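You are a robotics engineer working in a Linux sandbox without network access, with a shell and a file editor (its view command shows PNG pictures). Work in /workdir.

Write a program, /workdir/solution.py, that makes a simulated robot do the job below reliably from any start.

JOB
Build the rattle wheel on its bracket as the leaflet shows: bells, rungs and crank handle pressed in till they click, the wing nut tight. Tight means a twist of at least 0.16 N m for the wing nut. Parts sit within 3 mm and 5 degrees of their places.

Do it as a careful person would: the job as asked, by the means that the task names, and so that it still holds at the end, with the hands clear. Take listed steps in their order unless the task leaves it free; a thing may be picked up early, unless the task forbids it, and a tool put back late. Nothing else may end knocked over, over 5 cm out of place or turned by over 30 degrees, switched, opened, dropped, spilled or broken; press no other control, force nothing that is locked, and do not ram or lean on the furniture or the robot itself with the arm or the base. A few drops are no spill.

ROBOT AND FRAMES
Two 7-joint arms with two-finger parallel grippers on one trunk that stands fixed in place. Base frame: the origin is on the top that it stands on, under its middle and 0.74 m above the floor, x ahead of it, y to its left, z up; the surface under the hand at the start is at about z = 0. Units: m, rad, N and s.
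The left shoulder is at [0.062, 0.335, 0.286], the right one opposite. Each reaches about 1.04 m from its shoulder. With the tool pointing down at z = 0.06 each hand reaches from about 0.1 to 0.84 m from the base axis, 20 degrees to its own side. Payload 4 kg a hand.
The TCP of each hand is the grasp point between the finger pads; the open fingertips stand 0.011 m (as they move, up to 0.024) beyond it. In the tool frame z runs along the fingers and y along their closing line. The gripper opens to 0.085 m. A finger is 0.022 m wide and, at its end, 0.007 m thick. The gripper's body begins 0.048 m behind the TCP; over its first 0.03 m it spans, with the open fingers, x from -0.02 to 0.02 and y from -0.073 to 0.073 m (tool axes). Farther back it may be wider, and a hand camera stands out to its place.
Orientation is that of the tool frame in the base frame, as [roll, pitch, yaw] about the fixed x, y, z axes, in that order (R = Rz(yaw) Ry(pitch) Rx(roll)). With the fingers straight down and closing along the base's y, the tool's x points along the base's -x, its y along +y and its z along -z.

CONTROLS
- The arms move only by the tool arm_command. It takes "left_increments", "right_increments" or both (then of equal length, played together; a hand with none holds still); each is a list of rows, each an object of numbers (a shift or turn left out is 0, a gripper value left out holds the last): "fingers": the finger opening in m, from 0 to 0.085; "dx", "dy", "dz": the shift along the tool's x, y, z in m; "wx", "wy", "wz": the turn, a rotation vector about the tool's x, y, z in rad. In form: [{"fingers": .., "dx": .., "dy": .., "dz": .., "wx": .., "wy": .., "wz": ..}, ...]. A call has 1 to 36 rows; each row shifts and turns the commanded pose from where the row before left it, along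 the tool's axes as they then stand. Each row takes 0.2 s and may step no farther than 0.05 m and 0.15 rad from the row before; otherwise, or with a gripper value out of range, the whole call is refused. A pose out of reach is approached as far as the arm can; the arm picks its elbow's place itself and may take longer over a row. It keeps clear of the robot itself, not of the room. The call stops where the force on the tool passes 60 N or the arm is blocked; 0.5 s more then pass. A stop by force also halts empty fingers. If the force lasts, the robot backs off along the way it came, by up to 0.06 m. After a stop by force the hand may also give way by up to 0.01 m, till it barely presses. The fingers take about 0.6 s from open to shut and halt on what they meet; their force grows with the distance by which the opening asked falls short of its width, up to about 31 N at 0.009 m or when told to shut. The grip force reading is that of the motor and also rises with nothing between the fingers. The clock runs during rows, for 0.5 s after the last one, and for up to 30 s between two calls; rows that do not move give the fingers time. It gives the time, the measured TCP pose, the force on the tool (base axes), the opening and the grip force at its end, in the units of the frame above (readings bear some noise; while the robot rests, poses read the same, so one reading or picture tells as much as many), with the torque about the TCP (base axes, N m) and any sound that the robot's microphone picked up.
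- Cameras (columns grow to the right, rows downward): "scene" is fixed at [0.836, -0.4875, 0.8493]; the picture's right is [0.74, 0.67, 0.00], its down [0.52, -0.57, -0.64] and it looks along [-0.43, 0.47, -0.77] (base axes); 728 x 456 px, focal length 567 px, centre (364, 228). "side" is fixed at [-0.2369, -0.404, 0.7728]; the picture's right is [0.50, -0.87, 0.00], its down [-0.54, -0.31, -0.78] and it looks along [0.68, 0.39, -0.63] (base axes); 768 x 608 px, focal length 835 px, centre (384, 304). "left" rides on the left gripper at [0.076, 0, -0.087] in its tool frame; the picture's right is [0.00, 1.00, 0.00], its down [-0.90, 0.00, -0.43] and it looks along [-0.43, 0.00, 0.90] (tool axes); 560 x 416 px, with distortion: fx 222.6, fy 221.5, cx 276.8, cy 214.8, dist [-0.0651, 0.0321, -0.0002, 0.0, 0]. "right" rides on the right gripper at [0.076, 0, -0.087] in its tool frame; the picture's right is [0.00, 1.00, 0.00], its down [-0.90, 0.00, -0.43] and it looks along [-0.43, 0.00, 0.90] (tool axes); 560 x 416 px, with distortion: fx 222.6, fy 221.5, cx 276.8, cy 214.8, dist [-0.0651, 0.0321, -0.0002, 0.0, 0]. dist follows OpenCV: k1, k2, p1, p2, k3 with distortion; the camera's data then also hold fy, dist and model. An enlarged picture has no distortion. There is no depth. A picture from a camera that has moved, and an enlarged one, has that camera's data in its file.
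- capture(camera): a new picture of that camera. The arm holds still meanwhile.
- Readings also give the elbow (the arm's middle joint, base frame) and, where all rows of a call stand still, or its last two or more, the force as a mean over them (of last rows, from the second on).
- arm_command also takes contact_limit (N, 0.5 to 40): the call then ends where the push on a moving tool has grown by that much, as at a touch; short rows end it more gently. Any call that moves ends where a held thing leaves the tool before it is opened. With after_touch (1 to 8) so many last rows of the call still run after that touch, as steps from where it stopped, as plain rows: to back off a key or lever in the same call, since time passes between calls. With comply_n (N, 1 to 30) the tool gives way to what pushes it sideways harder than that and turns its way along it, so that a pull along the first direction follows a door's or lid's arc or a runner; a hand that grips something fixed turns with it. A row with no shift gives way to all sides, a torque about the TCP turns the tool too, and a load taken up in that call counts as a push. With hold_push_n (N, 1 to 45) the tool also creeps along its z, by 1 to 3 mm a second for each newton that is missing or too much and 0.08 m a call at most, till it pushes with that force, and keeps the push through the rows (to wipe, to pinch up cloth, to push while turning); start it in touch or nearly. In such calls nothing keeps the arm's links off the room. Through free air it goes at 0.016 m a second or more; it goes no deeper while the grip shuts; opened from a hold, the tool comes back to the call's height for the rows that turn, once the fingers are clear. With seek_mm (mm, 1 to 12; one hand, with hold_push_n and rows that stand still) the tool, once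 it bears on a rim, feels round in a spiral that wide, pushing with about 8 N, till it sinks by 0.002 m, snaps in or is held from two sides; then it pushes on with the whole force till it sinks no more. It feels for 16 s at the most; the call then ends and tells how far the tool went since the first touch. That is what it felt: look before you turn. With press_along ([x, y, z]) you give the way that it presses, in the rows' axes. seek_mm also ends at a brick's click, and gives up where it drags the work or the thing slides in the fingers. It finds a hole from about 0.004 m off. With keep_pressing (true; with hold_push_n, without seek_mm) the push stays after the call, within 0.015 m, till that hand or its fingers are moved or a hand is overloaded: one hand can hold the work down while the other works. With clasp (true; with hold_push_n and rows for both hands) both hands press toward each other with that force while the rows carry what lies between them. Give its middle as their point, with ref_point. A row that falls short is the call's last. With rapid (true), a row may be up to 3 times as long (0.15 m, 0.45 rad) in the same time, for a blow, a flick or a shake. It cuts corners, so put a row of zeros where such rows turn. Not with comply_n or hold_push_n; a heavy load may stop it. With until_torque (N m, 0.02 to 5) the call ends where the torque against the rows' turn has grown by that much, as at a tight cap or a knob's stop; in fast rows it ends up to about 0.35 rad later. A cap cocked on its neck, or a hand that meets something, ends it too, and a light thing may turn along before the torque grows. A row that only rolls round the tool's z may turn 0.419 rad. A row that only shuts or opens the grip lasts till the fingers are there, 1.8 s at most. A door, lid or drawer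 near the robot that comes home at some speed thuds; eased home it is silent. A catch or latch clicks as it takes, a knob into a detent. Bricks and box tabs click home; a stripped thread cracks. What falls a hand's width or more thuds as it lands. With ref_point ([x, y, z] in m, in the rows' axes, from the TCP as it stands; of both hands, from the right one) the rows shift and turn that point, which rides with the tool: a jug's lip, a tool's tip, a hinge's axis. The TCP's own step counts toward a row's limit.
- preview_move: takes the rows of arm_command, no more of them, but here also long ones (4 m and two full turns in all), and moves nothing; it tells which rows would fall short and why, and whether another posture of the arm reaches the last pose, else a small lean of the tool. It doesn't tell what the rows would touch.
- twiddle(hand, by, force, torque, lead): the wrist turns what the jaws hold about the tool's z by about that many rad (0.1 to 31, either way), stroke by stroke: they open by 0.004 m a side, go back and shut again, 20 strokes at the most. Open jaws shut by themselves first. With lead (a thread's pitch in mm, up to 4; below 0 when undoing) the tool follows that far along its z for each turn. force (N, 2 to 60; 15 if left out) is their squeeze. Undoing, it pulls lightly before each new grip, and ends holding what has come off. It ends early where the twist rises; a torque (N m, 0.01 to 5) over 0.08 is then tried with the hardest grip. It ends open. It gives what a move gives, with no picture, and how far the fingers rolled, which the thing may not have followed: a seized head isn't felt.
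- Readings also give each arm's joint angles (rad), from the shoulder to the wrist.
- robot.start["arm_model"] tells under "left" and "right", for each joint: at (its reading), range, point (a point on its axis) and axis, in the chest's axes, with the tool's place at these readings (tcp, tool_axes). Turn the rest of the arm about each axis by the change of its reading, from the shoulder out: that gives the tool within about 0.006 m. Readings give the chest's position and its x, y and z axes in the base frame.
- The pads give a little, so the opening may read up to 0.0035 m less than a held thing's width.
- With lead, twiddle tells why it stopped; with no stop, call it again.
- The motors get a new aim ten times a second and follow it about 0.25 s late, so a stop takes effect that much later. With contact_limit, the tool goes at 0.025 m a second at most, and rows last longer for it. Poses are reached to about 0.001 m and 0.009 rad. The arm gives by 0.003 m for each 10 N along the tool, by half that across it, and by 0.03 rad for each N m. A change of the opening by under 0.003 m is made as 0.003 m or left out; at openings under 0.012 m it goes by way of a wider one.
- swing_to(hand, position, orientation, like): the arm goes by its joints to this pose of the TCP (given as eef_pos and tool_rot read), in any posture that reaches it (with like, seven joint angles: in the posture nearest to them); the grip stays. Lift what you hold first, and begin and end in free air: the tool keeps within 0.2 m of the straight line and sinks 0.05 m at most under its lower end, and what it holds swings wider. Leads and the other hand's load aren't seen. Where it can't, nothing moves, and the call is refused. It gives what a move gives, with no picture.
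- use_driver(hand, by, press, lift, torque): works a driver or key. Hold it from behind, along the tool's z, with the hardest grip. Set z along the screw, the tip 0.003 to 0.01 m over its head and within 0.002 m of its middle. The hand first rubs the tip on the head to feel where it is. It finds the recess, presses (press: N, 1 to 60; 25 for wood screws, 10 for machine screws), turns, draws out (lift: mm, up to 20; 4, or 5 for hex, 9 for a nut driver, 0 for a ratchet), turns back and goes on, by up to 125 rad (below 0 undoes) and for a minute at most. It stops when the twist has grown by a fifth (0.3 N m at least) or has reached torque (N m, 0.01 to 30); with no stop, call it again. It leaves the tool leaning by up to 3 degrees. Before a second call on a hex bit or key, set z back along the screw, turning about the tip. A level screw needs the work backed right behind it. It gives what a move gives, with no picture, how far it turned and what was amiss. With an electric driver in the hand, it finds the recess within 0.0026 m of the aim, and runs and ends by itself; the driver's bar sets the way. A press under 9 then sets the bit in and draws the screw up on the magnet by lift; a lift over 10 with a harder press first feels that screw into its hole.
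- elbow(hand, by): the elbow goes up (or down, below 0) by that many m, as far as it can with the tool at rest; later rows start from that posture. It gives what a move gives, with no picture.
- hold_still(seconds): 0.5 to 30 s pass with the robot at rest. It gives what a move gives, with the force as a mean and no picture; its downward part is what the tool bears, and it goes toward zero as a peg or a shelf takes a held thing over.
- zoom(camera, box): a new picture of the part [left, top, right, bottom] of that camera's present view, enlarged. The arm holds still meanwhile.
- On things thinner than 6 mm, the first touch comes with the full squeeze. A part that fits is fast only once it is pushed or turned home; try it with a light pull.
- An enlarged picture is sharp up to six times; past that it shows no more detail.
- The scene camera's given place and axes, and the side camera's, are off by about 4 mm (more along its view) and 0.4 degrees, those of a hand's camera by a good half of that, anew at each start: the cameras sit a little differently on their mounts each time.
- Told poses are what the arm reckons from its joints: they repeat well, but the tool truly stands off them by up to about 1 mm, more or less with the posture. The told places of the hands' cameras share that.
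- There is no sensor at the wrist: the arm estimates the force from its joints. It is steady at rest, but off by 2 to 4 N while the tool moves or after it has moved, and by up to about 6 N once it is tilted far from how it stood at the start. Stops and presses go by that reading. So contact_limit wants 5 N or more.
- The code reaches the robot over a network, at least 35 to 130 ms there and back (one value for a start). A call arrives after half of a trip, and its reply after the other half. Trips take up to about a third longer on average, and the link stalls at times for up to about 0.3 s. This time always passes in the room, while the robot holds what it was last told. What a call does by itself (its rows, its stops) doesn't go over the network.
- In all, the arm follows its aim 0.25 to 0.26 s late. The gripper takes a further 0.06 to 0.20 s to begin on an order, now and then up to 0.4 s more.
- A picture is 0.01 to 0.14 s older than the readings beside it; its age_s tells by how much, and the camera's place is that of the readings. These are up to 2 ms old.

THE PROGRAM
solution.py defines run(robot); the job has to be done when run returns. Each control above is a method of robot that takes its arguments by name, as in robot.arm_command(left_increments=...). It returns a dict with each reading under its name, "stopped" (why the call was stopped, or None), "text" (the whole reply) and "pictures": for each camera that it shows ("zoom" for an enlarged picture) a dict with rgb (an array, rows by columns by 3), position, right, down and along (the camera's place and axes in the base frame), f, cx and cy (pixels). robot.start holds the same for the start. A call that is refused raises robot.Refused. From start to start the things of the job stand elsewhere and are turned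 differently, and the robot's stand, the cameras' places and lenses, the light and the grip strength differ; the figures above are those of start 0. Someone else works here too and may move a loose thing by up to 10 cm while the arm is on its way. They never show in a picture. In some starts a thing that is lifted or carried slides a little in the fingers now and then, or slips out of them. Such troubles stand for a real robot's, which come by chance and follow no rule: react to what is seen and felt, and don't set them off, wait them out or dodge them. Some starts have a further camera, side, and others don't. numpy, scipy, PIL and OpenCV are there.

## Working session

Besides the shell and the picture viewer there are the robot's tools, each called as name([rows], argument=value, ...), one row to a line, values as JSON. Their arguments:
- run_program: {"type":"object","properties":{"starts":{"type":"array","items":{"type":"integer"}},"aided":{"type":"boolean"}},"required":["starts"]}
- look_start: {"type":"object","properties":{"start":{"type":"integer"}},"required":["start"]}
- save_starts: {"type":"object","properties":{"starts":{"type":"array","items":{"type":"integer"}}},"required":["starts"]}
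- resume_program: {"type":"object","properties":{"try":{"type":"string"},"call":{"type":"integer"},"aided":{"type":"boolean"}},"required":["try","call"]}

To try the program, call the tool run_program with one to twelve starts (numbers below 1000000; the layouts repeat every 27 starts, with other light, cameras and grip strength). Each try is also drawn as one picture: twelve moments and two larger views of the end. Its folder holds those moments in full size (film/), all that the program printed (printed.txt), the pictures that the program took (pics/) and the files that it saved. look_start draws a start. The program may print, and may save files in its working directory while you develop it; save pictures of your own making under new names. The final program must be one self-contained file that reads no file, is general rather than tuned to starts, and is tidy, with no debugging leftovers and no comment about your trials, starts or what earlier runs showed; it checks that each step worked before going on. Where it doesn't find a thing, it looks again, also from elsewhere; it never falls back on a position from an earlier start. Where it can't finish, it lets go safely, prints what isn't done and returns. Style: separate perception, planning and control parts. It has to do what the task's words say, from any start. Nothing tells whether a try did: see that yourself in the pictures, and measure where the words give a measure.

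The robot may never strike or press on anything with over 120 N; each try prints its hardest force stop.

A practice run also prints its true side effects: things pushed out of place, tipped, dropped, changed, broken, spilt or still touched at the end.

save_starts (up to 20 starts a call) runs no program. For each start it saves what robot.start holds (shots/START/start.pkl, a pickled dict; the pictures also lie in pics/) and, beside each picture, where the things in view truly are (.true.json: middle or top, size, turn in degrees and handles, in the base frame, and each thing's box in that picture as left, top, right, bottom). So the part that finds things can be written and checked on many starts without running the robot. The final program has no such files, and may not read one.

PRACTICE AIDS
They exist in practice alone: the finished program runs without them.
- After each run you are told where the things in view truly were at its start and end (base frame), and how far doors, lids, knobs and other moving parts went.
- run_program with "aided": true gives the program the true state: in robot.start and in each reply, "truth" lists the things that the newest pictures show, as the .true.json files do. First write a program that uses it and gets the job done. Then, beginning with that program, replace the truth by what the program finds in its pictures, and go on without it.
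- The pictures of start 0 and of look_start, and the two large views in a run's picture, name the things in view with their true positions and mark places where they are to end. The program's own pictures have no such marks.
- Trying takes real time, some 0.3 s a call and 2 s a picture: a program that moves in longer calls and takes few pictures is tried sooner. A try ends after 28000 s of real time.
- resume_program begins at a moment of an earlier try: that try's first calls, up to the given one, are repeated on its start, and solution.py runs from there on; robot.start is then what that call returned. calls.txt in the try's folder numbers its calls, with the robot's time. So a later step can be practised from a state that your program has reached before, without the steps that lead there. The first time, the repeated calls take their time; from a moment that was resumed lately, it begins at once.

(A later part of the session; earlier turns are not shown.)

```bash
        for roll, tilt, back in ((130, 0, 130), (60, -18, 120), (0, 30, 120), (0, 0, 100), (-60, 22, 130),
                                 (-130, 0, 110)):
            middle = apply(holder_thing.pose, (0, 0, 30))
            inward = unit((arm.shoulder - middle) * (1, 1, 0))
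            stance = pointing(bearing(-inward) + sense * roll * DEG, tilt * DEG) @ shift(-15, 0, -back)
            tools = [shift(*middle + inward * nearer) @ stance for nearer in (0, 30, 60, 90)]
            tool = next((tool for tool in tools if pose_cost(arm, [tool], 85, obstacles) < 1.5), None)
            if tool is None:
                continue
            self.travel(tool, 85)
            view, screens = arm.look(middle, 260), world.screens(holder_thing)
            fix = locate(view, shape, holder_thing.pose, 25, SMALL_TURNS, UPRIGHT, screens)
            if fix.support > SURE:
                holder_thing.put(upright(*fix.pose[:2, 3], 0, yaw_of(fix.pose)))
                sightings.append((arm.pose, view.camera, fit([view], shape, fix.pose, ANY_WAY, screens, widths=(5, 3))))
        if len(sightings) < 3:
            raise Impasse('the holder did not show well enough to calibrate the camera')
        arm.mount, pose, _ = calibrate_mount(sightings)
        arm.calibrated = True
        holder_thing.put(upright(*pose[:3, 3], yaw_of(pose)))
        self.measure_bracket()
        self.measure_axle()

    def fixture_screens(self):
        return sum((thing.shape.solids.moved(thing.pose) for thing in self.world.apart_from(None)
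                    if thing.shape not in (BRACKET, AXLE)), Solids())

    def measure_bracket(self):
        world = self.world
        bracket_thing, level = world.one(BRACKET), world.one(HOLDER).pose[2, 3]
        if world.one(HUB).mounted:
            return
        self.stand_off(self.axle, AXLE_TOP, 45)
        view = self.arm.look(apply(self.axle, (0, 0, 50)), 250)
        guesses = [upright(*self.axle[:2, 3], level, yaw_of(bracket_thing.pose) + flip) for flip in (0, np.pi)]
        fix = max((locate(view, BRACKET, guess, 25, SMALL_TURNS, STANDING, self.fixture_screens())
                   for guess in guesses), key=lambda each: each.support)
        if fix.support < SURE:
            raise Impasse('the bracket was not where it seemed to be')
        bracket_thing.put(fix.pose)
        world.one(AXLE).put(fix.pose)

    def measure_axle(self):
        """Finds the axle's tip from two sides."""
        arm, views = self.arm, []
        side = np.sign(roll_of(arm, arm.pose)) or 1
        for sense in (side, -side):
            self.stand_off(self.axle, AXLE_TOP, 22, np.array([90, 75, 60, 45, 30]) * DEG * sense)
            views.append(arm.look(apply(self.axle, (0, 0, AXLE_TOP - 12)), 45))
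        fix = fit(views, AXLE, self.axle, (5, 5, 0.4, 0, 0, 0), self.fixture_screens(), widths=(16, 9, 5, 3))
        if fix.support > CLUTTER:
            self.world.one(AXLE).put(fix.pose)

    def overlook(self):
        """Pictures the whole work place, the hand always in the same pose, and follows what has been moved."""
        arm, world = self.arm, self.world
        if arm.overview is None:
            arm.overview = plan_overview(world, arm)
        self.travel(arm.overview, 85)
        views = self.overviews[arm.side] = [arm.look(apply(arm.pose @ arm.mount, (0, 0, 300)), 1000)] + self.fixed_views()
        for thing, whole in ((world.one(HOLDER), FULL_HOLDER), (world.one(HUB), HUB), (world.one(COVER), COVER)):
            if thing.mounted or thing.astray or lean_of(thing.pose) > DEG or thing.pose[2, 3] > 4:
                continue
            shape, screens = world.assembly(thing), world.screens(thing)
            here = [locate(view, shape, thing.pose, 10, SMALL_TURNS, ON_ITS_LEVEL, screens) for view in views]
            if max(fix.support * (share_in_sight(view, shape, fix) > 0.3) for view, fix in zip(views, here)) < 0.6:
                found = find_on_table(views, whole, thing.pose[:2, 3], 150, screens)
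                if found and found[0][0] > 0.4:
                    thing.put(found[0][1])
        if world.one(HUB).mounted:
            self.see_wheel(world.one(COVER if world.one(COVER).mounted else HUB))
        return views

    # ---- the wheel

    def see_wheel(self, disc_thing):
        """Measures the wheel by one of its discs, from where the hand is; says whether it showed."""
        world, hub = self.world, self.world.one(HUB)
        view = self.arm.look(apply(disc_thing.pose, (0, 0, 15)), 135)
        shape, screens = world.assembly(disc_thing), world.screens(disc_thing)
        guess, fix = self.on_axle(SEATS[disc_thing.shape], yaw_of(disc_thing.pose)), NO_FIX
        for turn in sorted(np.arange(-30, 31, 5) * DEG, key=abs) + list(np.arange(35, 330, 5) * DEG):
            if fix.support < 0.8:
                other = fit([view], shape, guess @ about('z', turn), (1, 1, 2, 0, 0, 0.3), screens)
                fix = other if other.support > fix.support + (0.02 if abs(turn) < 0.55 else 0.05) else fix
        if fix.support < SURE or abs(fix.pose[2, 3] - guess[2, 3]) > 4:
            return False
        pose = turn_to_riders(view, disc_thing.shape, world.riders(disc_thing), fix.pose, screens)
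        hub.put(pose @ inverse(disc_thing.pose) @ hub.pose)
        return True

    def watch_wheel(self, disc_thing):
        if not self.see_wheel(disc_thing):
            raise Setback(f'the {disc_thing.shape.name} does not show in its place')

    def watch_nut(self):
        """Measures the nut's height on the axle and the way its wings point; says whether it showed."""
        part = self.world.one(NUT)
        view, screens = self.arm.look(apply(part.pose, (0, 0, 10)), 60), self.world.screens(part)
        fix = max((fit([view], NUT, self.on_axle(height, yaw), (0.4, 0.4, 3, 0, 0, 0.3), screens, widths=(12, 7, 4, 3))
                   for height in np.linspace(SEATS[NUT], THREAD_START, 3) for yaw in np.arange(0, 180, 15) * DEG),
                  key=lambda each: each.support)
        if fix.support > CLUTTER:
            part.put(fix.pose)
        return fix.support > CLUTTER

    # ---- loose parts

    def spot(self, part):
        """Looks at a loose part from where the hand is, and says whether it is about where it should be."""
        shape, standing = part.shape, lean_of(part.pose) < DEG
        if shape in PEGS and standing:
            return self.spot_disc(part)
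        size = max(30 + 0.6 * shape.height, 2.6 * shape.radius) if standing else 1.4 * shape.height + 2 * shape.radius
        view = self.arm.look(apply(part.pose, (0, 0, shape.height * 0.6)), size)
        yaws = np.arange(-20, 21, 5) * DEG if shape is NUT and standing else (0.0,)
        turns = 0.3 * (shape is NUT) if standing else 0.03
        fix = locate(view, shape, part.pose, 5, yaws, (20, 20, 0, 0, 0, turns), self.world.screens(part))
        if fix.support > CLUTTER:
            if (part.carrier or not standing) and apart(fix.pose, part.pose) < 1.5:
                fix.pose[:3, 3] = (fix.pose[:3, 3] + part.pose[:3, 3]) / 2
            part.put(fix.pose, part.carrier)
        return fix.support > CLUTTER

    def spot_disc(self, part):
        """As spot, for a disc; the hand goes to and fro till the pegs tell how the disc is turned."""
        arm, shape, screens = self.arm, part.shape, self.world.screens(part)
        start = arm.aim
        for aside in (None, (-40, 0, -20), (0, 35, -25), (0, -35, -25)):
            if aside:
                if not np.isfinite(pose_cost(arm, [start @ shift(*aside)], arm.gap, self.world.obstacles())):
                    continue
                self.travel(start @ shift(*aside))
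            view = arm.look(apply(part.pose, (0, 0, 15)), 175)
            fix = locate(view, shape, part.pose, 28, UNKNOWN_SPIN, UPRIGHT, screens)
            if fix.support < 0.7 or not colour_fits(view, shape, fix.pose):
                return False
            pose = turn_to_pegs(view, shape, fix.pose, screens)
            if pose is not None:
                part.put(pose)
                return True
        return False

    def examine(self, shape, point):
        """Looks from several sides for a part that lies anyhow near a point. Returns its fix and the views."""
        views = []
        for tool in plan_views(self.world, self.arm, point):
            self.travel(tool, 85)
            views.append(self.arm.look(point, 110 + 2 * max(shape.radius, 20)))
        if len(views) < 2:
            return NO_FIX, views
        fix = find_part(views, shape, point, 50, self.world.screens())
        return fix if fix.count and colour_fits(views[0], shape, fix.pose) else NO_FIX, views

    def places_to_search(self, part):
        """Points to look for a lost part at: first what the overview suggests, then ever wider around."""
        world, last_seen = self.world, middle_of(part.shape, part.pose)
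        before = self.overviews.get(self.arm.side, [])
        after = self.overlook()
        solids = world.screens()

        def over_top(point):
            return first_hit(np.r_[point[:2], 500], np.array([0, 0, -1.0]), solids)

        likely = leads(before, after, part.shape, last_seen, solids)
        if part.shape in PEGS:
            likely = [middle_of(part.shape, pose) for score, pose
                      in find_on_table(after, part.shape, last_seen[:2], 300, solids)[:1] if score > 0.2] + likely
        known = last_seen if rests(part.shape, part.pose, solids) else over_top(last_seen)
        grid = sorted(itertools.product(range(-3, 4), repeat=2), key=np.linalg.norm)[:29]
        return likely + [known], [over_top(last_seen + (90 * x, 90 * y, 0)) for x, y in grid]

    def search(self, part):
        """Finds a part that is astray."""
        shape, carrier = part.shape, part.carrier
        likely, around = self.places_to_search(part)
        if carrier:
            likely.insert(0, middle_of(shape, part.pose))
        best, visited = (NO_FIX, []), []
        for index, point in enumerate(likely + around):
            if any(np.linalg.norm(point - other) < 30 for other in visited):
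                continue
            if best[0].support > (0.76 if index < len(likely) else SURE) and evidence(best[0]) > 2:
                break
            visited.append(point)
            fix, views = self.examine(shape, point)
            if fix.support > 0.5 and np.linalg.norm(middle_of(shape, fix.pose) - point) > 30:
                fix, views = self.examine(shape, middle_of(shape, fix.pose))
            best = max(best, (fix, views), key=lambda each: evidence(each[0]))
        fix, views = best
        if fix.support < SURE:
            raise Impasse(f'the {shape.name} is lost')
        part.put(come_to_rest(views, shape, fix.pose, self.world.screens(), LEVELS))
        part.astray = False


E
python - <<'E'
p='/workdir/src/35_search.py'; s=open(p).read()
a=s.index('def first_hit('); b=s.index('def changes(')
s=s[:a]+'''def first_hit(eye, ray, solids):
    """The point on a falling ray that lies just over the table or the first thing on it."""
    points = eye + np.outer((np.arange(140, 5, -3) - eye[2]) / min(ray[2], -1e-3), ray)
    hits = np.nonzero((solids + TABLE).gaps(points + (0, 0, -9), 3).min(0) < 0)[0]
    return points[hits[0] if len(hits) else -1]


'''+s[b:]
s=s.replace("            point = first_hit(after, pixels.mean(0), solids)\n","            ray = after.camera[:3, :3] @ np.r_[(pixels.mean(0) - after.centre) / after.focal, 1]\n            point = first_hit(after.eye, ray, solids)\n")
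open(p,'w').write(s)
E
cat > src/80_handler.py <<'E'
# ======================================================================================
# Handling: taking parts, setting them down, and picking up those that have fallen
# ======================================================================================

class Handler(Observer):
    def __init__(self, robot):
        super().__init__(robot)
        self.cleared = []  # spots of the table that something has been taken from
        self.first_sight = NO_FIX  # the held part in the tool frame, as it showed when it was taken

    def fetch(self, part, goals, free_yaw, entry):
        """Takes a part for one of the poses that `goals()` gives, and returns the one that the grasp suits."""
        for _ in range(6):
            if part.astray:
                self.search(part)
            else:
                self.overlook()
            plan = None
            if lean_of(part.pose) < DEG and not (part.shape is COVER and apart(part.pose, self.axle) < 10):
                plan = self.approach(part, lambda: plan_transfer(self.world, self.arms, part, goals(), free_yaw, entry))
            if plan:
                self.grasp(part, plan)
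                return plan.goal
            if not part.astray:
                self.rescue(part)
        raise Setback(f'the {part.shape.name} could not be taken')

    def approach(self, part, planner):
        """Goes before a part and looks at it, till it is where the plan takes it to be. Returns that plan.

        Returns None if there is no plan, or if the part is gone; it is then marked as astray.
        """
        for _ in range(4):
            plan = planner()
            if plan is None:
                return None
            self.take_arm(plan.arm)
            before = part.pose
            self.travel(before @ plan.grasp @ shift(z=-LOOK_BACK), plan.width + ROOM_TO_CLOSE)
            if not self.spot(part):
                part.failed.append(before @ plan.grasp)
                break
            moved = untwist(inverse(before) @ part.pose)
            if np.linalg.norm(moved[:3]) < 4 and np.linalg.norm(moved[3:]) < 8 * DEG:
                return plan
        part.astray = True
        return None

    def grasp(self, part, plan):
        arm, tool, lying_at = self.arm, part.pose @ plan.grasp, part.pose
        pull = way_out(part, tool, plan.width, self.world.obstacles(part))
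        part.astray = True
        part.failed.append(tool)
        arm.glide(arm.line(tool @ shift(z=-26), 15))
        if arm.run(arm.line(tool, 5), contact_limit=8):
            if apply(inverse(tool), arm.pose[:3, 3])[2] < -3:
                raise Setback(f'the fingers met something on the way to the {part.shape.name}')
            arm.nudge((0, 0, 0.8))
        arm.set_gap(0)
        if abs(arm.gap - plan.width + 0.5) > 2.5:
            arm.set_gap(plan.width + ROOM_TO_CLOSE)
            raise Setback(f'the fingers did not close on the {part.shape.name}')
        local = inverse(arm.pose) @ part.pose
        local[1, 3] = 0 if lean_of(part.pose) < DEG else inverse(plan.grasp)[1, 3]
        part.put(arm.pose @ local, arm)
        arm.held, part.astray, part.failed = part, False, []
        if apply(lying_at, part.shape.solids.surface(5))[:, 2].min() < 3:
            self.cleared.append(shift(*middle_of(part.shape, lying_at)[:2]))
        self.first_sight = self.look_in_hand()
        if pull is not None and pull.any():
            arm.nudge((0, 0, 1), pull, step=5, contact_limit=12)

    def view_in_hand(self):
        part = self.arm.held
        return self.arm.look(middle_of(part.shape, part.pose), 2.3 * part.shape.radius + 0.5 * part.shape.height + 12)

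    def look_in_hand(self):
        """The held part's fix in the tool frame."""
        arm, part = self.arm, self.arm.held
        turns = 0.2 * (part.shape in PEGS or part.shape is NUT)
        frame = part.pose[:3, :3] @ about('z', bearing(inverse(part.local)[:2, 1]) - np.pi / 2)[:3, :3]
        fix = fit([self.view_in_hand()], part.shape, part.pose, (3, 1, 3, 0, 0.08, turns), axes=frame,
                  widths=(12, 7, 4, 3))
        return fix._replace(pose=inverse(arm.pose) @ fix.pose)

    def check_hold(self):
        """Finds out whether the part has slid in the fingers, and takes that into account."""
        arm, part, first = self.arm, self.arm.held, self.first_sight
        if first.support < CLUTTER:
            return
        view, was = self.view_in_hand(), arm.pose @ first.pose
        fix = max((fit([view], part.shape, shift(z=rise) @ was, (0.15, 0.15, 3, 0, 0, 0), widths=(9, 5, 3))
                   for rise in (0, -2.5, -5, -7.5, -10, 2.5)), key=lambda each: each.support)
        slide = fix.pose[2, 3] - was[2, 3]
        if fix.support < 0.55 * first.support:
            raise Setback(f'the {part.shape.name} has turned in the fingers')
        if abs(slide) > 1:
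            part.put(shift(z=slide) @ part.pose, arm)
            self.first_sight = first._replace(pose=inverse(arm.pose) @ shift(z=slide) @ was)

    def carry(self, goal):
        """Takes the held part to a pose."""
        self.travel(goal @ inverse(self.arm.held.local))

    def align(self, goal):
        self.arm.settle(goal @ inverse(self.arm.held.local))

    def let_go(self, pose, carrier=None):
        arm, part = self.arm, self.arm.held
        arm.held = None
        part.put(pose, carrier)
        arm.set_gap(arm.gap + ROOM_TO_CLOSE + 0.5)
        return part

    def clearings(self):
        """Flat spots that were seen to bear nothing but known things."""
        return self.cleared + [self.world.one(HOLDER).pose @ spot for spot in HOLDER_CLEARINGS]

    def set_down(self, goal):
        """Lowers the held part to a clear spot and leaves it; where it comes to rest has to be seen."""
        arm = self.arm
        self.carry(shift(z=14) @ goal)
        if arm.nudge((0, 0, -19), step=4, contact_limit=7):
            arm.nudge((0, 0, 1))
        part = self.let_go(goal)
        arm.glide(arm.line(shift(z=6) @ arm.aim @ shift(z=-30), 10) + [])
        arm.glide(arm.line(shift(z=part.shape.height) @ arm.aim, 20))
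        part.astray = True

    def rescue(self, part):
        """Takes a part as it lies, and stands it up on a clear spot, or at least lays it there more handily."""
        spots = self.clearings() + [shift(*middle_of(part.shape, part.pose)[:2])] * (part.pose[2, 3] < 14)
        plan = self.approach(part, lambda: plan_rescue(self.world, self.arms, part, spots))
        if plan:
            self.grasp(part, plan)
            self.set_down(plan.goal)
        elif not part.astray:
            raise Impasse(f'no way to take hold of the {part.shape.name}')

    def put_aside(self):
        """Stands the held part on a clear spot, so that it can be taken anew."""
        arm, part = self.arm, self.arm.held
        turn = about('z', heading_of(inverse(part.local)))
        _, goal = plan_set_down(self.world, arm, part, inverse(part.local @ turn), arm.gap, self.clearings(), True)
        if goal is None:
            self.let_go(part.pose).astray = True
        else:
            self.set_down(goal @ inverse(turn))


E
cat > src/90_job.py <<'E'
# ======================================================================================
# The job
# ======================================================================================

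SOCKETS = {BELL: (HUB, 12.0, 8.0), RUNG: (HUB, 4.0, 8.0), CRANK: (COVER, 10.0, 10.0)}  # disc, seat, depth
RUNG_TOP = 98.0
ABOVE_AXLE, ABOVE_RUNGS = AXLE_TOP + 12, RUNG_TOP + 14
FREE_TURNS = 5 * TURN  # how far the nut can be run down briskly before its seat is near
TIGHT = 0.42  # N m, read at rest; leaves room for the reading's error
TRIES = 5


def hop_pattern(radius):
    """Offsets on two rings, opposite ones after each other."""
    inner = [(radius, 60 * k) for k in (0, 3, 1, 4, 2, 5)]
    outer = [(1.8 * radius, 30 * k) for k in (1, 7, 3, 9, 5, 11, 0, 6, 2, 8, 4, 10)]
    return [on_circle(r, angle * DEG)[:3, 3] for r, angle in inner + outer]


class Job(Handler):
    """The steps of the leaflet. Each checks its result, and can be begun again after a setback."""

    def __init__(self, robot):
        super().__init__(robot)
        self.part = None  # the part that the present step is about
        self.run_down = 0.0  # how far the wing nut has been turned on its thread
        self.steps = ([('finding the things', self.survey),
                       ('spacer on the axle', self.mount_spacer), ('hub disc on the axle', self.mount_hub)]
                      + [(f'bell {n} pressed in', self.mount_bell) for n in (1, 2)]
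                      + [(f'rung {n} pressed in', self.mount_rung) for n in range(1, 7)]
                      + [('cover disc on the rungs', self.mount_cover), ('wheel turned as shown', self.set_wheel),
                         ('washer on the axle', self.mount_washer), ('wing nut tight', self.mount_nut),
                         ('crank handle pressed in', self.mount_crank), ('wheel left as shown', self.set_wheel)])

    def work(self):
        while self.steps:
            name, step = self.steps[0]
            for _ in range(TRIES):
                try:
                    step()
                    if self.arm.heard('pop'):
                        self.press_again()
                    break
                except (Setback, self.robot.Refused) as setback:
                    print(f'{name}: {setback}')
                    self.recover(setback)
            else:
                raise Impasse(f'{name}: it failed {TRIES} times')
            self.sounds.clear()
            self.part = None
            self.steps.pop(0)

    def recover(self, setback):
        """Leaves the hand empty and clear of the work."""
        arm = self.arm
        if arm.held and not isinstance(setback, Slipped):
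            try:
                return self.put_aside()
            except Setback:
                pass
        if arm.held:
            part, arm.held, arm.held.astray = arm.held, None, True
            part.put(part.pose)
        try:
            arm.set_gap(arm.gap + 6 * (arm.gap > 3))
            arm.nudge((0, 0, 15), (0, 0, 30), step=10, contact_limit=20)
        except Setback:
            pass

    def finish(self):
        """Lets go of whatever is held, and takes the hand away."""
        if self.steps:
            self.recover(None)
        self.park(self.arm)

    def choose(self, shape):
        """The part for the present step: the one that was begun with, else the nearest that is left."""
        if self.part is None:
            loose = [thing for thing in self.world.all(shape) if not thing.mounted]
            self.part = min(loose, key=lambda thing: apart(thing.pose, self.axle))
        if self.part.astray:
            self.search(self.part)
        return self.part

    # ---- putting parts on the axle

    def height_on_axle(self):
        return self.arm.held.pose[2, 3] - self.axle[2, 3]

    def lower(self, height):
        """Lowers the held part to a height on the axle, and says whether it touched before."""
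        return self.arm.nudge((0, 0, height - self.height_on_axle()), step=5, contact_limit=8)

    def scrub(self):
        """Rubs the held part to and fro over the rim that it bears on, till it sinks; says whether it did."""
        arm, level = self.arm, self.arm.pose[2, 3]
        arm.nudge((0, 0, -4.5))
        for index in range(12):
            reach = 4 + index // 4 / 2
            stroke = on_circle(reach, (index // 2 * 67.5 + index % 2 * 90) * DEG)[:3, 3]
            arm.nudge(stroke, -2 * stroke, stroke, step=0.6 * reach)
            if arm.pose[2, 3] < level - 2.2:
                return True
        arm.nudge((0, 0, 7))
        return False

    def over_axle(self, goal):
        """Brings the held part's bore over the axle's tip."""
        above = self.on_axle(AXLE_TOP + 7, yaw_of(goal))
        self.carry(above)
        self.check_hold()
        self.align(above)

    def slide_down(self, height):
        """Lowers the held part along the axle to within 4 mm of a height, working it past what it catches on."""
        for _ in range(6):
            if not self.lower(height) or self.height_on_axle() < height + 4:
                return
            self.check_hold()
            if self.height_on_axle() > height + 4 and not self.scrub():
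                break
        raise Setback(f'the {self.arm.held.shape.name} stuck on its way down the axle')

    def thread_on(self, shape, release):
        """Puts a part on the axle and lets it go at a height, unless it has fallen into its place."""
        part = self.choose(shape)
        if np.linalg.norm(part.pose[:3, 3] - self.on_axle(SEATS[shape])[:3, 3]) > 3.5:
            if self.tried_axle:
                self.measure_axle()
            goal = self.fetch(part, lambda: [self.on_axle(max(release, SEATS[shape]))], True, ABOVE_AXLE)
            self.over_axle(goal)
            self.tried_axle = True
            self.slide_down(release)
            self.let_go(part.pose)
        part.put(self.on_axle(SEATS[shape], yaw_of(part.pose)))
        self.confirm_on_axle(part)
        self.tried_axle = False

    tried_axle = False

    def confirm_on_axle(self, part):
        """Checks in a picture that a part lies at its height on the axle."""
        shape, seat = part.shape, self.on_axle(SEATS[part.shape])
        self.stand_off(self.axle, AXLE_TOP, 15)
        if shape in PEGS:
            height = part.pose[2, 3] if self.see_wheel(part) else np.inf
            height = part.pose[2, 3] if np.isfinite(height) else height
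        else:
            view = self.arm.look(apply(seat, (0, 0, shape.height)), 50)
            fix = fit([view], shape, seat, (0.4, 0.4, 3, 0, 0, 0), self.world.screens(part), widths=(14, 8, 4, 3))
            height = fix.pose[2, 3] if fix.support > CLUTTER else np.inf
        if abs(height - seat[2, 3]) > 2.5:
            part.put(part.pose)
            part.astray = True
            raise Setback(f'the {shape.name} does not lie in its place')
        part.mounted = True

    def mount_spacer(self):
        self.thread_on(SPACER, 64)

    def mount_hub(self):
        self.thread_on(HUB, SEATS[HUB] - 2)

    def mount_washer(self):
        self.thread_on(WASHER, SEATS[WASHER] + 0.5)

    def mount_cover(self):
        """The cover goes over the rungs with its peg in line with the bells."""
        part, hub = self.choose(COVER), self.world.one(HUB)

        def goals():
            return [hub.pose @ upright(0, 0, SEATS[COVER] - SEATS[HUB], yaw) for yaw in (0, np.pi)]

        while lean_of(part.pose) > DEG or apart(part.pose, self.axle) < 10:
            self.rescue(part)
            self.search(part)
        plan = plan_transfer(self.world, [self.arm], part, goals(), False, ABOVE_AXLE)
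        if plan is None or plan.cost > 3.2:
            freer = plan_transfer(self.world, [self.arm], part, goals()[:1], True, ABOVE_AXLE)
            if freer and (plan is None or freer.cost + 1 < plan.cost):
                self.spin_wheel(hub, yaw_of(freer.goal), np.pi, 15 * DEG)
        self.stand_off(self.axle, AXLE_TOP, 15)
        self.watch_wheel(hub)
        goal = self.fetch(part, goals, False, ABOVE_AXLE)
        self.over_axle(goal)
        self.slide_down(RUNG_TOP + 5)
        arm, fix = self.arm, self.look_in_hand()
        if fix.support > SURE:
            part.put(part.pose @ about('z', yaw_of(inverse(part.local) @ fix.pose)), arm)
        for offset in np.array([0, 2.5, -2.5, 5, -5, 7.5, -7.5]) * DEG:
            arm.swivel(self.axle[:3, 3], wrap(yaw_of(goal) + offset - yaw_of(part.pose)))
            self.lower(SEATS[COVER] - 2)
            if self.height_on_axle() < RUNG_TOP - 3:
                break
            arm.nudge((0, 0, 3))
        else:
            raise Setback('the cover disc did not go over the rungs')
        if self.height_on_axle() > SEATS[COVER] + 1.5:
            arm.press(16, 10)
        self.confirm_on_axle(self.let_go(goal, hub))

    # ---- turning the wheel

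    def spin_wheel(self, disc_thing, yaw, period, tolerance):
        """Turns the wheel by a disc's boss, or by the crank once that is on, till the disc has the yaw."""
        arm, hub, crank = self.arm, self.world.one(HUB), self.world.one(CRANK)
        handle = crank if crank.mounted else disc_thing
        grip = Grip(GRIPS[handle.shape].width, handle.shape.height - 13)
        for _ in range(6):
            angle = wrap(yaw - yaw_of(disc_thing.pose), period)
            if abs(angle) < tolerance:
                return
            tool, angle = plan_stroke(self.world, arm, handle, grip, angle)
            if tool is None:
                raise Setback('no way to reach the wheel to turn it')
            self.travel(shift(z=15) @ tool, grip.width + ROOM_TO_CLOSE)
            arm.settle(tool)
            arm.set_gap(0)
            hub.put(arm.swivel(disc_thing.pose[:3, 3], angle) @ hub.pose)
            arm.set_gap(grip.width + ROOM_TO_CLOSE)
            arm.glide(arm.line(shift(z=25) @ arm.aim, 13))
            self.watch_wheel(disc_thing)
        raise Setback('the wheel did not turn as it should')

    def set_wheel(self):
        cover = self.world.one(COVER)
        self.stand_off(self.axle, AXLE_TOP + 12, 15)
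        self.watch_wheel(cover)
        self.spin_wheel(cover, yaw_of(self.world.one(BRACKET).pose) + CRANK_FROM_EYE, TURN, 2 * DEG)

    # ---- pressing parts in

    def free_sockets(self, shape):
        """The places on a disc that still wait for a part of this shape, in the disc's frame."""
        disc_shape, seat, _ = SOCKETS[shape]
        places = [on_circle(RUNG_CIRCLE, angle) for angle in HOLE_ANGLES] if shape is RUNG else PEGS[disc_shape][1]
        taken = [thing.local for thing in self.world.all(shape) if thing.mounted]
        return [place @ shift(z=seat) for place in places if all(apart(place, other) > 5 for other in taken)]

    def present(self, disc_thing, part, sockets):
        """Turns a free socket toward the arm, if none is handy as the wheel stands."""
        hub = self.world.one(HUB)

        def cost_after(angle):
            before = hub.pose
            hub.put(before @ about('z', angle))
            goals = [disc_thing.pose @ each for each in sockets]
            plan = plan_transfer(self.world, [self.arm], part, goals, True, ABOVE_RUNGS)
            hub.put(before)
            return plan.cost if plan else np.inf

        as_it_stands = cost_after(0.0)
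        if as_it_stands > 3.2:
            near = bearing(self.arm.shoulder - self.axle[:3, 3]) - yaw_of(disc_thing.pose)
            angle = min((wrap(near - bearing(each[:3, 3])) for each in sockets), key=abs)
            if cost_after(angle) + 1 < as_it_stands:
                self.spin_wheel(disc_thing, yaw_of(disc_thing.pose) + angle, TURN, 15 * DEG)

    def hop(self, radius):
        """Taps the held part down around the spot where it bears, till it sinks; says whether it did."""
        arm, last = self.arm, np.zeros(3)
        level = arm.pose[2, 3]
        for offset in hop_pattern(radius):
            arm.nudge((0, 0, level + 2 - arm.aim[2, 3]), offset - last, (0, 0, 0), (0, 0, -6))
            last = offset
            if arm.pose[2, 3] < level - 2.2:
                return True
        arm.nudge((0, 0, 7), -last)
        return False

    def set_in(self, part, disc_thing, sockets):
        """Takes a part and sets it in one of a disc's sockets, as far as the grip can push it."""
        depth = SOCKETS[part.shape][2]
        if disc_thing.shape is HUB:
            self.present(disc_thing, part, sockets)
        goal = self.fetch(part, lambda: [disc_thing.pose @ socket for socket in sockets], True, ABOVE_RUNGS)
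        arm, socket = self.arm, inverse(disc_thing.pose) @ goal

        def over_socket(height):
            return shift(z=height) @ disc_thing.pose @ socket

        def sunk():
            return arm.heard(*CLICKS) or part.pose[2, 3] < over_socket(depth - 3)[2, 3]

        for _ in range(3):
            self.carry(over_socket(depth + 10))
            self.check_hold()
            self.watch_wheel(disc_thing)
            if apart(part.pose, over_socket(0)) < 4:
                break
        self.align(over_socket(depth + 3))
        self.sounds.clear()
        for _ in range(2):
            arm.nudge((0, 0, over_socket(-2)[2, 3] - part.pose[2, 3]), step=4, contact_limit=8)
            if not sunk():
                self.check_hold()
            if sunk():
                break
            if not self.hop(2.0):
                raise Setback(f'the {part.shape.name} missed its place')
        arm.press(16, 3)
        self.let_go(over_socket(0), disc_thing)
        arm.glide(arm.line(shift(z=part.shape.height - GRIPS[part.shape].floor + 8) @ arm.aim, 10))

    def thumb_press(self, part):
        """Presses on a part's top with the shut fingers; says whether it clicked."""
        arm = self.arm
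        for _ in range(3):
            tool = plan_stance(self.world, arm, part.pose, Grip(0, part.shape.height), 0, part)
            if tool is None:
                raise Setback(f'no way to reach the top of the {part.shape.name}')
            self.travel(shift(z=10) @ tool, 0)
            before = part.pose
            self.watch_wheel(part.carrier)
            if apart(before, part.pose) < 4:
                break
        arm.settle(shift(*part.pose[:3, 3] - before[:3, 3] + (0, 0, 6)) @ tool)
        arm.nudge((0, 0, -10), step=4, contact_limit=8)
        arm.press(52, 6)
        arm.glide(arm.line(shift(z=12) @ arm.aim, 8))
        return arm.heard(*CLICKS)

    def press_in(self, shape):
        part, disc_thing = self.choose(shape), self.world.one(SOCKETS[shape][0])
        sockets = self.free_sockets(shape)
        misses = [np.linalg.norm((disc_thing.pose @ socket - part.pose)[:3, 3]) for socket in sockets]
        if min(misses) < 3.5 and lean_of(part.pose) < DEG:
            part.put(disc_thing.pose @ sockets[np.argmin(misses)], disc_thing)
        else:
            self.set_in(part, disc_thing, sockets)
        if not (self.arm.heard(*CLICKS) or self.thumb_press(part)):
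            part.astray = True
            raise Setback(f'the {shape.name} did not click')
        part.mounted = True

    def press_again(self):
        """Something has popped out of its seat: presses on the parts in reach till one clicks."""
        covered = self.world.one(COVER).mounted
        self.sounds.clear()
        for part in self.world.things:
            if part.mounted and part.shape in ((CRANK,) if covered else (RUNG, BELL)) and self.thumb_press(part):
                return

    def mount_bell(self):
        self.press_in(BELL)

    def mount_rung(self):
        self.press_in(RUNG)

    def mount_crank(self):
        self.press_in(CRANK)

    # ---- the wing nut

    def mount_nut(self):
        part = self.choose(NUT)
        if not part.mounted:
            self.start_nut(part)
        self.tighten_nut(part)

    def start_nut(self, part):
        """Sets the nut on the axle's tip and turns it, till a light pull shows that it has taken the thread."""
        goal = self.fetch(part, lambda: [self.on_axle(THREAD_START)], True, ABOVE_AXLE)
        self.over_axle(goal)
        arm, above = self.arm, self.on_axle(AXLE_TOP + 4, yaw_of(goal))
        for offset in [np.zeros(3)] + hop_pattern(1.0)[:6]:
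            if offset.any():
                self.align(shift(*offset) @ above)
            self.lower(THREAD_START - 4)
            arm.nudge((0, 0, -2.5), (0, 0, 0))
            arm.swivel(self.axle[:3, 3], FIRST_TURN)
            level = arm.pose[2, 3]
            arm.nudge((0, 0, 9), (0, 0, 0), step=3)
            if arm.pose[2, 3] < level + 2.5:
                arm.nudge((0, 0, -6), step=3)
                arm.held, part.mounted, self.run_down = None, True, 0.0
                part.put(self.on_axle(THREAD_START, yaw_of(part.pose)))
                return arm.set_gap(FORK_OPEN)
        raise Setback('the wing nut did not take the thread')

    def tighten_nut(self, part):
        """Runs the nut down by half turns, with the fingers as a fork on its wings, till the twist rises."""
        arm = self.arm
        middle = plan_fork(self.world, arm, part, self.on_axle(SEATS[NUT]))
        if middle is None:
            raise Impasse('no way to reach the wing nut to turn it')
        self.travel(shift(z=20) @ middle, FORK_OPEN)
        if not self.watch_nut():
            part.mounted, part.astray = False, True
            raise Setback('the wing nut does not show on the axle')
        arm.settle(middle)
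        wings = heading_of(middle) - yaw_of(part.pose)
        for _ in range(20):
            wings = wrap(wings + 35 * DEG, np.pi) - 35 * DEG
            arm.run(arm.line(middle @ about('z', self.rolled(middle)), 5), FORK_OPEN)
            arm.roll(wings - self.rolled(middle), 0.4)
            arm.set_gap(FORK_GAP)
            if self.run_down < FREE_TURNS:
                halted = arm.roll(FORK_SWING - wings, 0.3, until_torque=1.0)
            else:
                halted = arm.roll(FORK_SWING - wings, 0.07, until_torque=0.35)
            tight = halted and self.nip_up()
            self.run_down += max(0.0, self.rolled(middle) - FORK_PLAY - wings)
            wings = max(wings, self.rolled(middle) - FORK_PLAY)
            if tight:
                break
        arm.roll(-10 * DEG, 0.1, until_torque=1.0)
        arm.set_gap(FORK_OPEN)
        arm.glide(arm.line(shift(z=20) @ arm.aim, 10))
        if not (self.watch_nut() and tight) or part.pose[2, 3] - self.axle[2, 3] > SEATS[NUT] + 2.6:
            raise Setback('the wing nut is not tight on its seat')

    def rolled(self, middle):
        return yaw_of(inverse(middle) @ self.arm.aim)

    def nip_up(self):
        """Turns on in small steps till the twist, or the fingers that it forces apart, show that the nut is tight."""
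        arm = self.arm
        for _ in range(8):
            arm.rest()
            if arm.torque[2] > TIGHT or arm.gap > FORK_GAP + 2.5:
                return True
            arm.roll(4 * DEG, 0.1, until_torque=1.0)
        return False


def run(robot):
    job = Job(robot)
    try:
        job.work()
    except Impasse as impasse:
        print(f'Stopped: {impasse}. Not done: {", ".join(name for name, _ in job.steps)}.')
    try:
        job.finish()
    except (Setback, robot.Refused) as setback:
        print(f'The hand could not be taken away: {setback}')
E
dev/build.sh; cd dev; python -c "import sol"; python -m pyflakes sol.py 2>/dev/null | head
```

```text
(no output)
```

```bash
cd /workdir; ls; wc src/*; cat dev/build.sh; cat dev/wrap.py
```

```text
dev
pics
runs
shots
solution.py
src
start0
tmp
   250   1221  10189 src/10_geometry.py
   141   1059   7187 src/20_models.py
   316   2096  16598 src/30_perception.py
   144   1030   7831 src/35_search.py
    56    227   2083 src/40_world.py
   382   2785  20652 src/50_planning.py
   187   1083   9320 src/60_control.py
   301   1707  15371 src/70_observer.py
   150    761   7121 src/80_handler.py
   436   2063  19279 src/90_job.py
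  2363  14032 115631 total
#!/bin/bash
# build.sh [experiment file]: concatenates the parts; dev/sol.py is the plain program for offline use
cd /workdir; cat src/*.py > dev/sol.py
if [ -n "$1" ]; then cat dev/sol.py "$@" > solution.py; else cp dev/sol.py solution.py; fi


# ---------------- dev wrapper (not part of the final program) ----------------
import sys, os, pickle, time, traceback, copyreg, json
np.set_printoptions(precision=2, suppress=True, linewidth=200)
_G = globals()
def _x(p): return '(%.1f %.1f %.1f y%.1f l%.1f)' % (*p[:3, 3], yaw_of(p) / DEG, lean_of(p) / DEG)
def _t(p): return '(%.1f %.1f %.1f h%.0f t%.1f)' % (*p[:3, 3], wrap(heading_of(p)) / DEG, np.sign(p[2, 0]) * (180 - lean_of(p) / DEG))
class _Proxy:
    def __init__(s, robot, n0=0):
        s._r, s.start, s.Refused, s.n, s.last, s.truth = robot, robot.start, robot.Refused, n0, robot.start, None
        s.pic = 0; s.drop = None
    def __getattr__(s, name):
        f = getattr(s._r, name)
        def call(**kw):
            s.n += 1
            dropped = False
            if name == 'arm_command' and s.drop is not None:
                key = [k for k in kw if k.endswith('increments')][0]; rows = [dict(x) for x in kw[key]]
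                i = min(int(s.drop[0] * len(rows)), len(rows) - 1); rows[i]['fingers'] = min(0.085, s.drop[1])
                rows = (rows + [{'dz': 0.0}] * 4)[:i + 3]; rows[-1]['fingers'] = 0.0; rows[-1].update({k: 0.0 for k in rows[-1] if k != 'fingers'})
                kw[key] = (rows + [{'dz': 0.0}])[:36]; s.drop = None; dropped = True
            r = f(**kw)
            if dropped: r['stopped'] = 'DROPPED: the held thing left the tool'
            s.truth = r.get('truth', s.truth)
            if 'pictures' in r and r['pictures']:
                s.pic += 1
                for p in r['pictures'].values(): p['_id'] = s.pic
                w = [t for t in r.get('truth') or [] if 'disc' in t['name'] and t['centre'][2] > 0.05 and t['centre'][2] < 0.105]
                if w and name == 'zoom': print('      true wheel', ' '.join('%s %.0f' % (t['name'][:3], t['yaw'] + 30) for t in w))
            if 'clock' in r:
                s.last = r
                h = kw.get('hand') or ('left' if 'left_increments' in kw else 'right')
                rows = kw.get(h + '_increments', [])
                p = shift(*np.array(r[h + '_eef_pos']) * 1e3); p[:3, :3] = Rotation.from_euler('xyz', r[h + '_tool_rot']).as_matrix()
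                extra = [l[:150] for l in r['text'].split('\n') if not l.startswith(('left_', 'right_', 'right joints', 'left joints', 'chest', 'clock', 'stopped'))]
                opt = ' '.join('%s=%s' % (k[:7], v) for k, v in kw.items() if not k.endswith('increments') and k not in ('press_along', 'hand', 'position', 'orientation', 'like'))
                q = r[h + '_joint angles']
                print('  #%d %.0fs %s%s %s n%d %s F%s Tz%.2f g%.1f q3 %.2f q7 %.2f %s %s' % (s.n, r['clock'], h[0], '' if name == 'arm_command' else ' ' + name, _t(p), len(rows), opt, r[h + '_ft_force'], r[h + '_torque'][2], r[h + '_finger_gap'] * 1e3, q[2], q[6], (r['stopped'] or '')[:110], extra or ''))
            return r
        return call
def _shape_by_name(n): return next(v for v in _G.values() if isinstance(v, Shape) and v.name == n and v is not FULL_HOLDER)
def _state(job):
    th = job.world.things
    def cid(t): return None if t.carrier is None else (th.index(t.carrier) if isinstance(t.carrier, Thing) else t.carrier.side)
    plain = lambda o, skip: {k: v for k, v in o.__dict__.items() if k not in skip and isinstance(v, (np.ndarray, int, float, str, bool, tuple, type(None)))and not isinstance(v, (Fix, Transfer))}
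    return dict(things=[(t.shape.name, cid(t), plain(t, ())) for t in th], left=len(job.steps), n=job.robot.n, job=plain(job, ()),
                arms=[(dict(a.__dict__, robot=None, held=None)) for a in job.arms])
def _restore(job, st):
    job.world.things = [Thing(_shape_by_name(n), np.eye(4)) for n, _, _ in st['things']]
    by = {a.side: a for a in job.arms}; job.arms = [by[a['side']] for a in st['arms']]
    for a, d in zip(job.arms, st['arms']): a.__dict__.update(dict(d, robot=job.robot))
    for t, (_, c, d) in zip(job.world.things, st['things']):
        t.__dict__.update(d); t.carrier = None if c is None else (by[c] if isinstance(c, str) else job.world.things[c])
    job.__dict__.update(st['job']); job.steps = job.steps[len(job.steps) - st['left']:]
_VIEWS = []
_view_init = View.__init__
def _vi(self, picture, camera=None, screens=Solids()):
    _view_init(self, picture, camera, screens); self.id = picture.get('_id', 0); self.fits = []
    _VIEWS.append(dict(id=self.id, camera=self.camera, screens=screens.items, f=picture['f'], cx=picture['cx'], cy=picture['cy'], fits=self.fits))
View.__init__ = _vi
_depth = [0]
def _trace(name):
    f = _G[name]
    def g(*a, **k):
        _depth[0] += 1; t = time.time()
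        try: r = f(*a, **k)
        finally: _depth[0] -= 1
        if _depth[0] == 0:
            dt = ' %.1fs' % (time.time() - t) if time.time() - t > .5 else ''
            if isinstance(r, Fix):
                vs = a[0] if isinstance(a[0], list) else [a[0]]
                d = untwist(inverse(a[2]) @ r.pose)
                print('    %s %s pic%s %s sup %.2f n%d d%s%s' % (name, a[1].name, [v.id for v in vs], _x(r.pose), r.support, r.count, np.round(d * [1, 1, 1, 1 / DEG, 1 / DEG, 1 / DEG], 1), dt))
                scr = k.get('screens', next((x for x in a if isinstance(x, Solids)), Solids()))
                for v in vs: v.fits.append(dict(name=a[1].name, guess=a[2], pose=r.pose, support=r.support, screens=scr.items, pts=v.project(v.visible_edges(a[1], r.pose, scr, 6)[0])))
            elif isinstance(r, Transfer): print('    plan cost %.2f %s pick %s place %s%s' % (r.cost, r.arm.side, _t(a[2].pose @ r.grasp), _t(r.goal @ r.grasp), dt))
            elif name == 'find_on_table': print('    find', a[1].name, [('%.2f' % s, _x(p)) for s, p in r[:1]], ['%.2f' % s for s, p in r[1:4]], dt)
            elif name == 'calibrate_mount': print('    mount', r[0][:3, 3] - CAMERA_MOUNT[:3, 3], untwist(inverse(CAMERA_MOUNT) @ r[0])[3:] * 1e3, _x(r[1]), r[2:])
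            elif r is None or dt: print('    %s -> %s%s' % (name, 'None' if r is None else 'ok', dt))
        return r
    _G[name] = g
for _n in ('fit', 'locate', 'find_on_table', 'turn_to_pegs', 'calibrate_mount', 'plan_transfer', 'plan_stance', 'plan_stroke') + tuple(_G.get('_MORE', ())): _trace(_n)
def _truth(job, name, near):
    T = [t for t in job.robot.truth or [] if name in t['name']]
    for t in sorted(T, key=lambda t: np.linalg.norm(np.array(t['centre']) * 1e3 - near[:3, 3]))[:1]:
        print('      truth', t['name'], np.round(np.array(t['centre']) * 1e3), 'yaw', t['yaw'], 'tilt', t['tilt'])
class _Steps(list):
    def pop(s, i):
        r = list.pop(s, i); job = s.job
        print('== done', r[0], 'call', job.robot.n, 'left', len(s), 't', job.robot.last['clock'], 'real %.0f' % (time.time() - _T0))
        pickle.dump(_state(job), open('state_%d.pkl' % job.robot.n, 'wb'))
        return r
_T0 = time.time()
_lih = Job.look_in_hand
def _lih2(self):
    r = _lih(self); part = self.arm.held; print('      in hand, expected', _x(part.pose)); _truth(self, part.shape.name, part.pose); return r
Job.look_in_hand = _lih2
_real_run = run
_job_init = Job.__init__
_JOB = []
def _ji(self, robot):
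    _job_init(self, robot); _JOB.append(self); self.steps = _Steps(self.steps); self.steps.job = self
Job.__init__ = _ji
def run(robot):
    out = sys.stdout; sys.stdout = open('out.txt', 'w', buffering=1)
    try:
        if 'RESUME' in _G:
            st = pickle.load(open('/workdir/runs/%s/state_%d.pkl' % RESUME, 'rb'))
            rb = _Proxy(robot, st['n']); s0 = pickle.load(open('/workdir/shots/0/start.pkl', 'rb')); real = rb.start; rb.start = dict(s0, **{k: v for k, v in real.items() if k != 'pictures'})
            job = Job(rb); _restore(job, st); job.steps = _Steps(job.steps); job.steps.job = job
            if 'AT' in _G:
                rb.n = AT
                for a in job.arms: a.read(real); a.aim = a.pose; a.aim_is_sure = False
            for t in job.world.things:
                if isinstance(t.carrier, Arm): t.carrier.held = t
            (_G.get('experiment') or Job.work)(job)
        elif 'experiment' in _G: experiment(Job(_Proxy(robot)))
        else: _real_run(_Proxy(robot))
    except Exception: traceback.print_exc(file=sys.stdout)
    pickle.dump(_VIEWS, open('views.pkl', 'wb'))
    if _JOB: pickle.dump(_state(_JOB[0]), open('state_%d.pkl' % _JOB[0].robot.n, 'wb'))
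    sys.stdout = out
    L = open('out.txt').read().split('\n')
    print('\n'.join(l[:160] for l in L if not l.startswith(('  ', '== done')))[-300:]); print([l for l in L if l.startswith('== done')][-1:])
```

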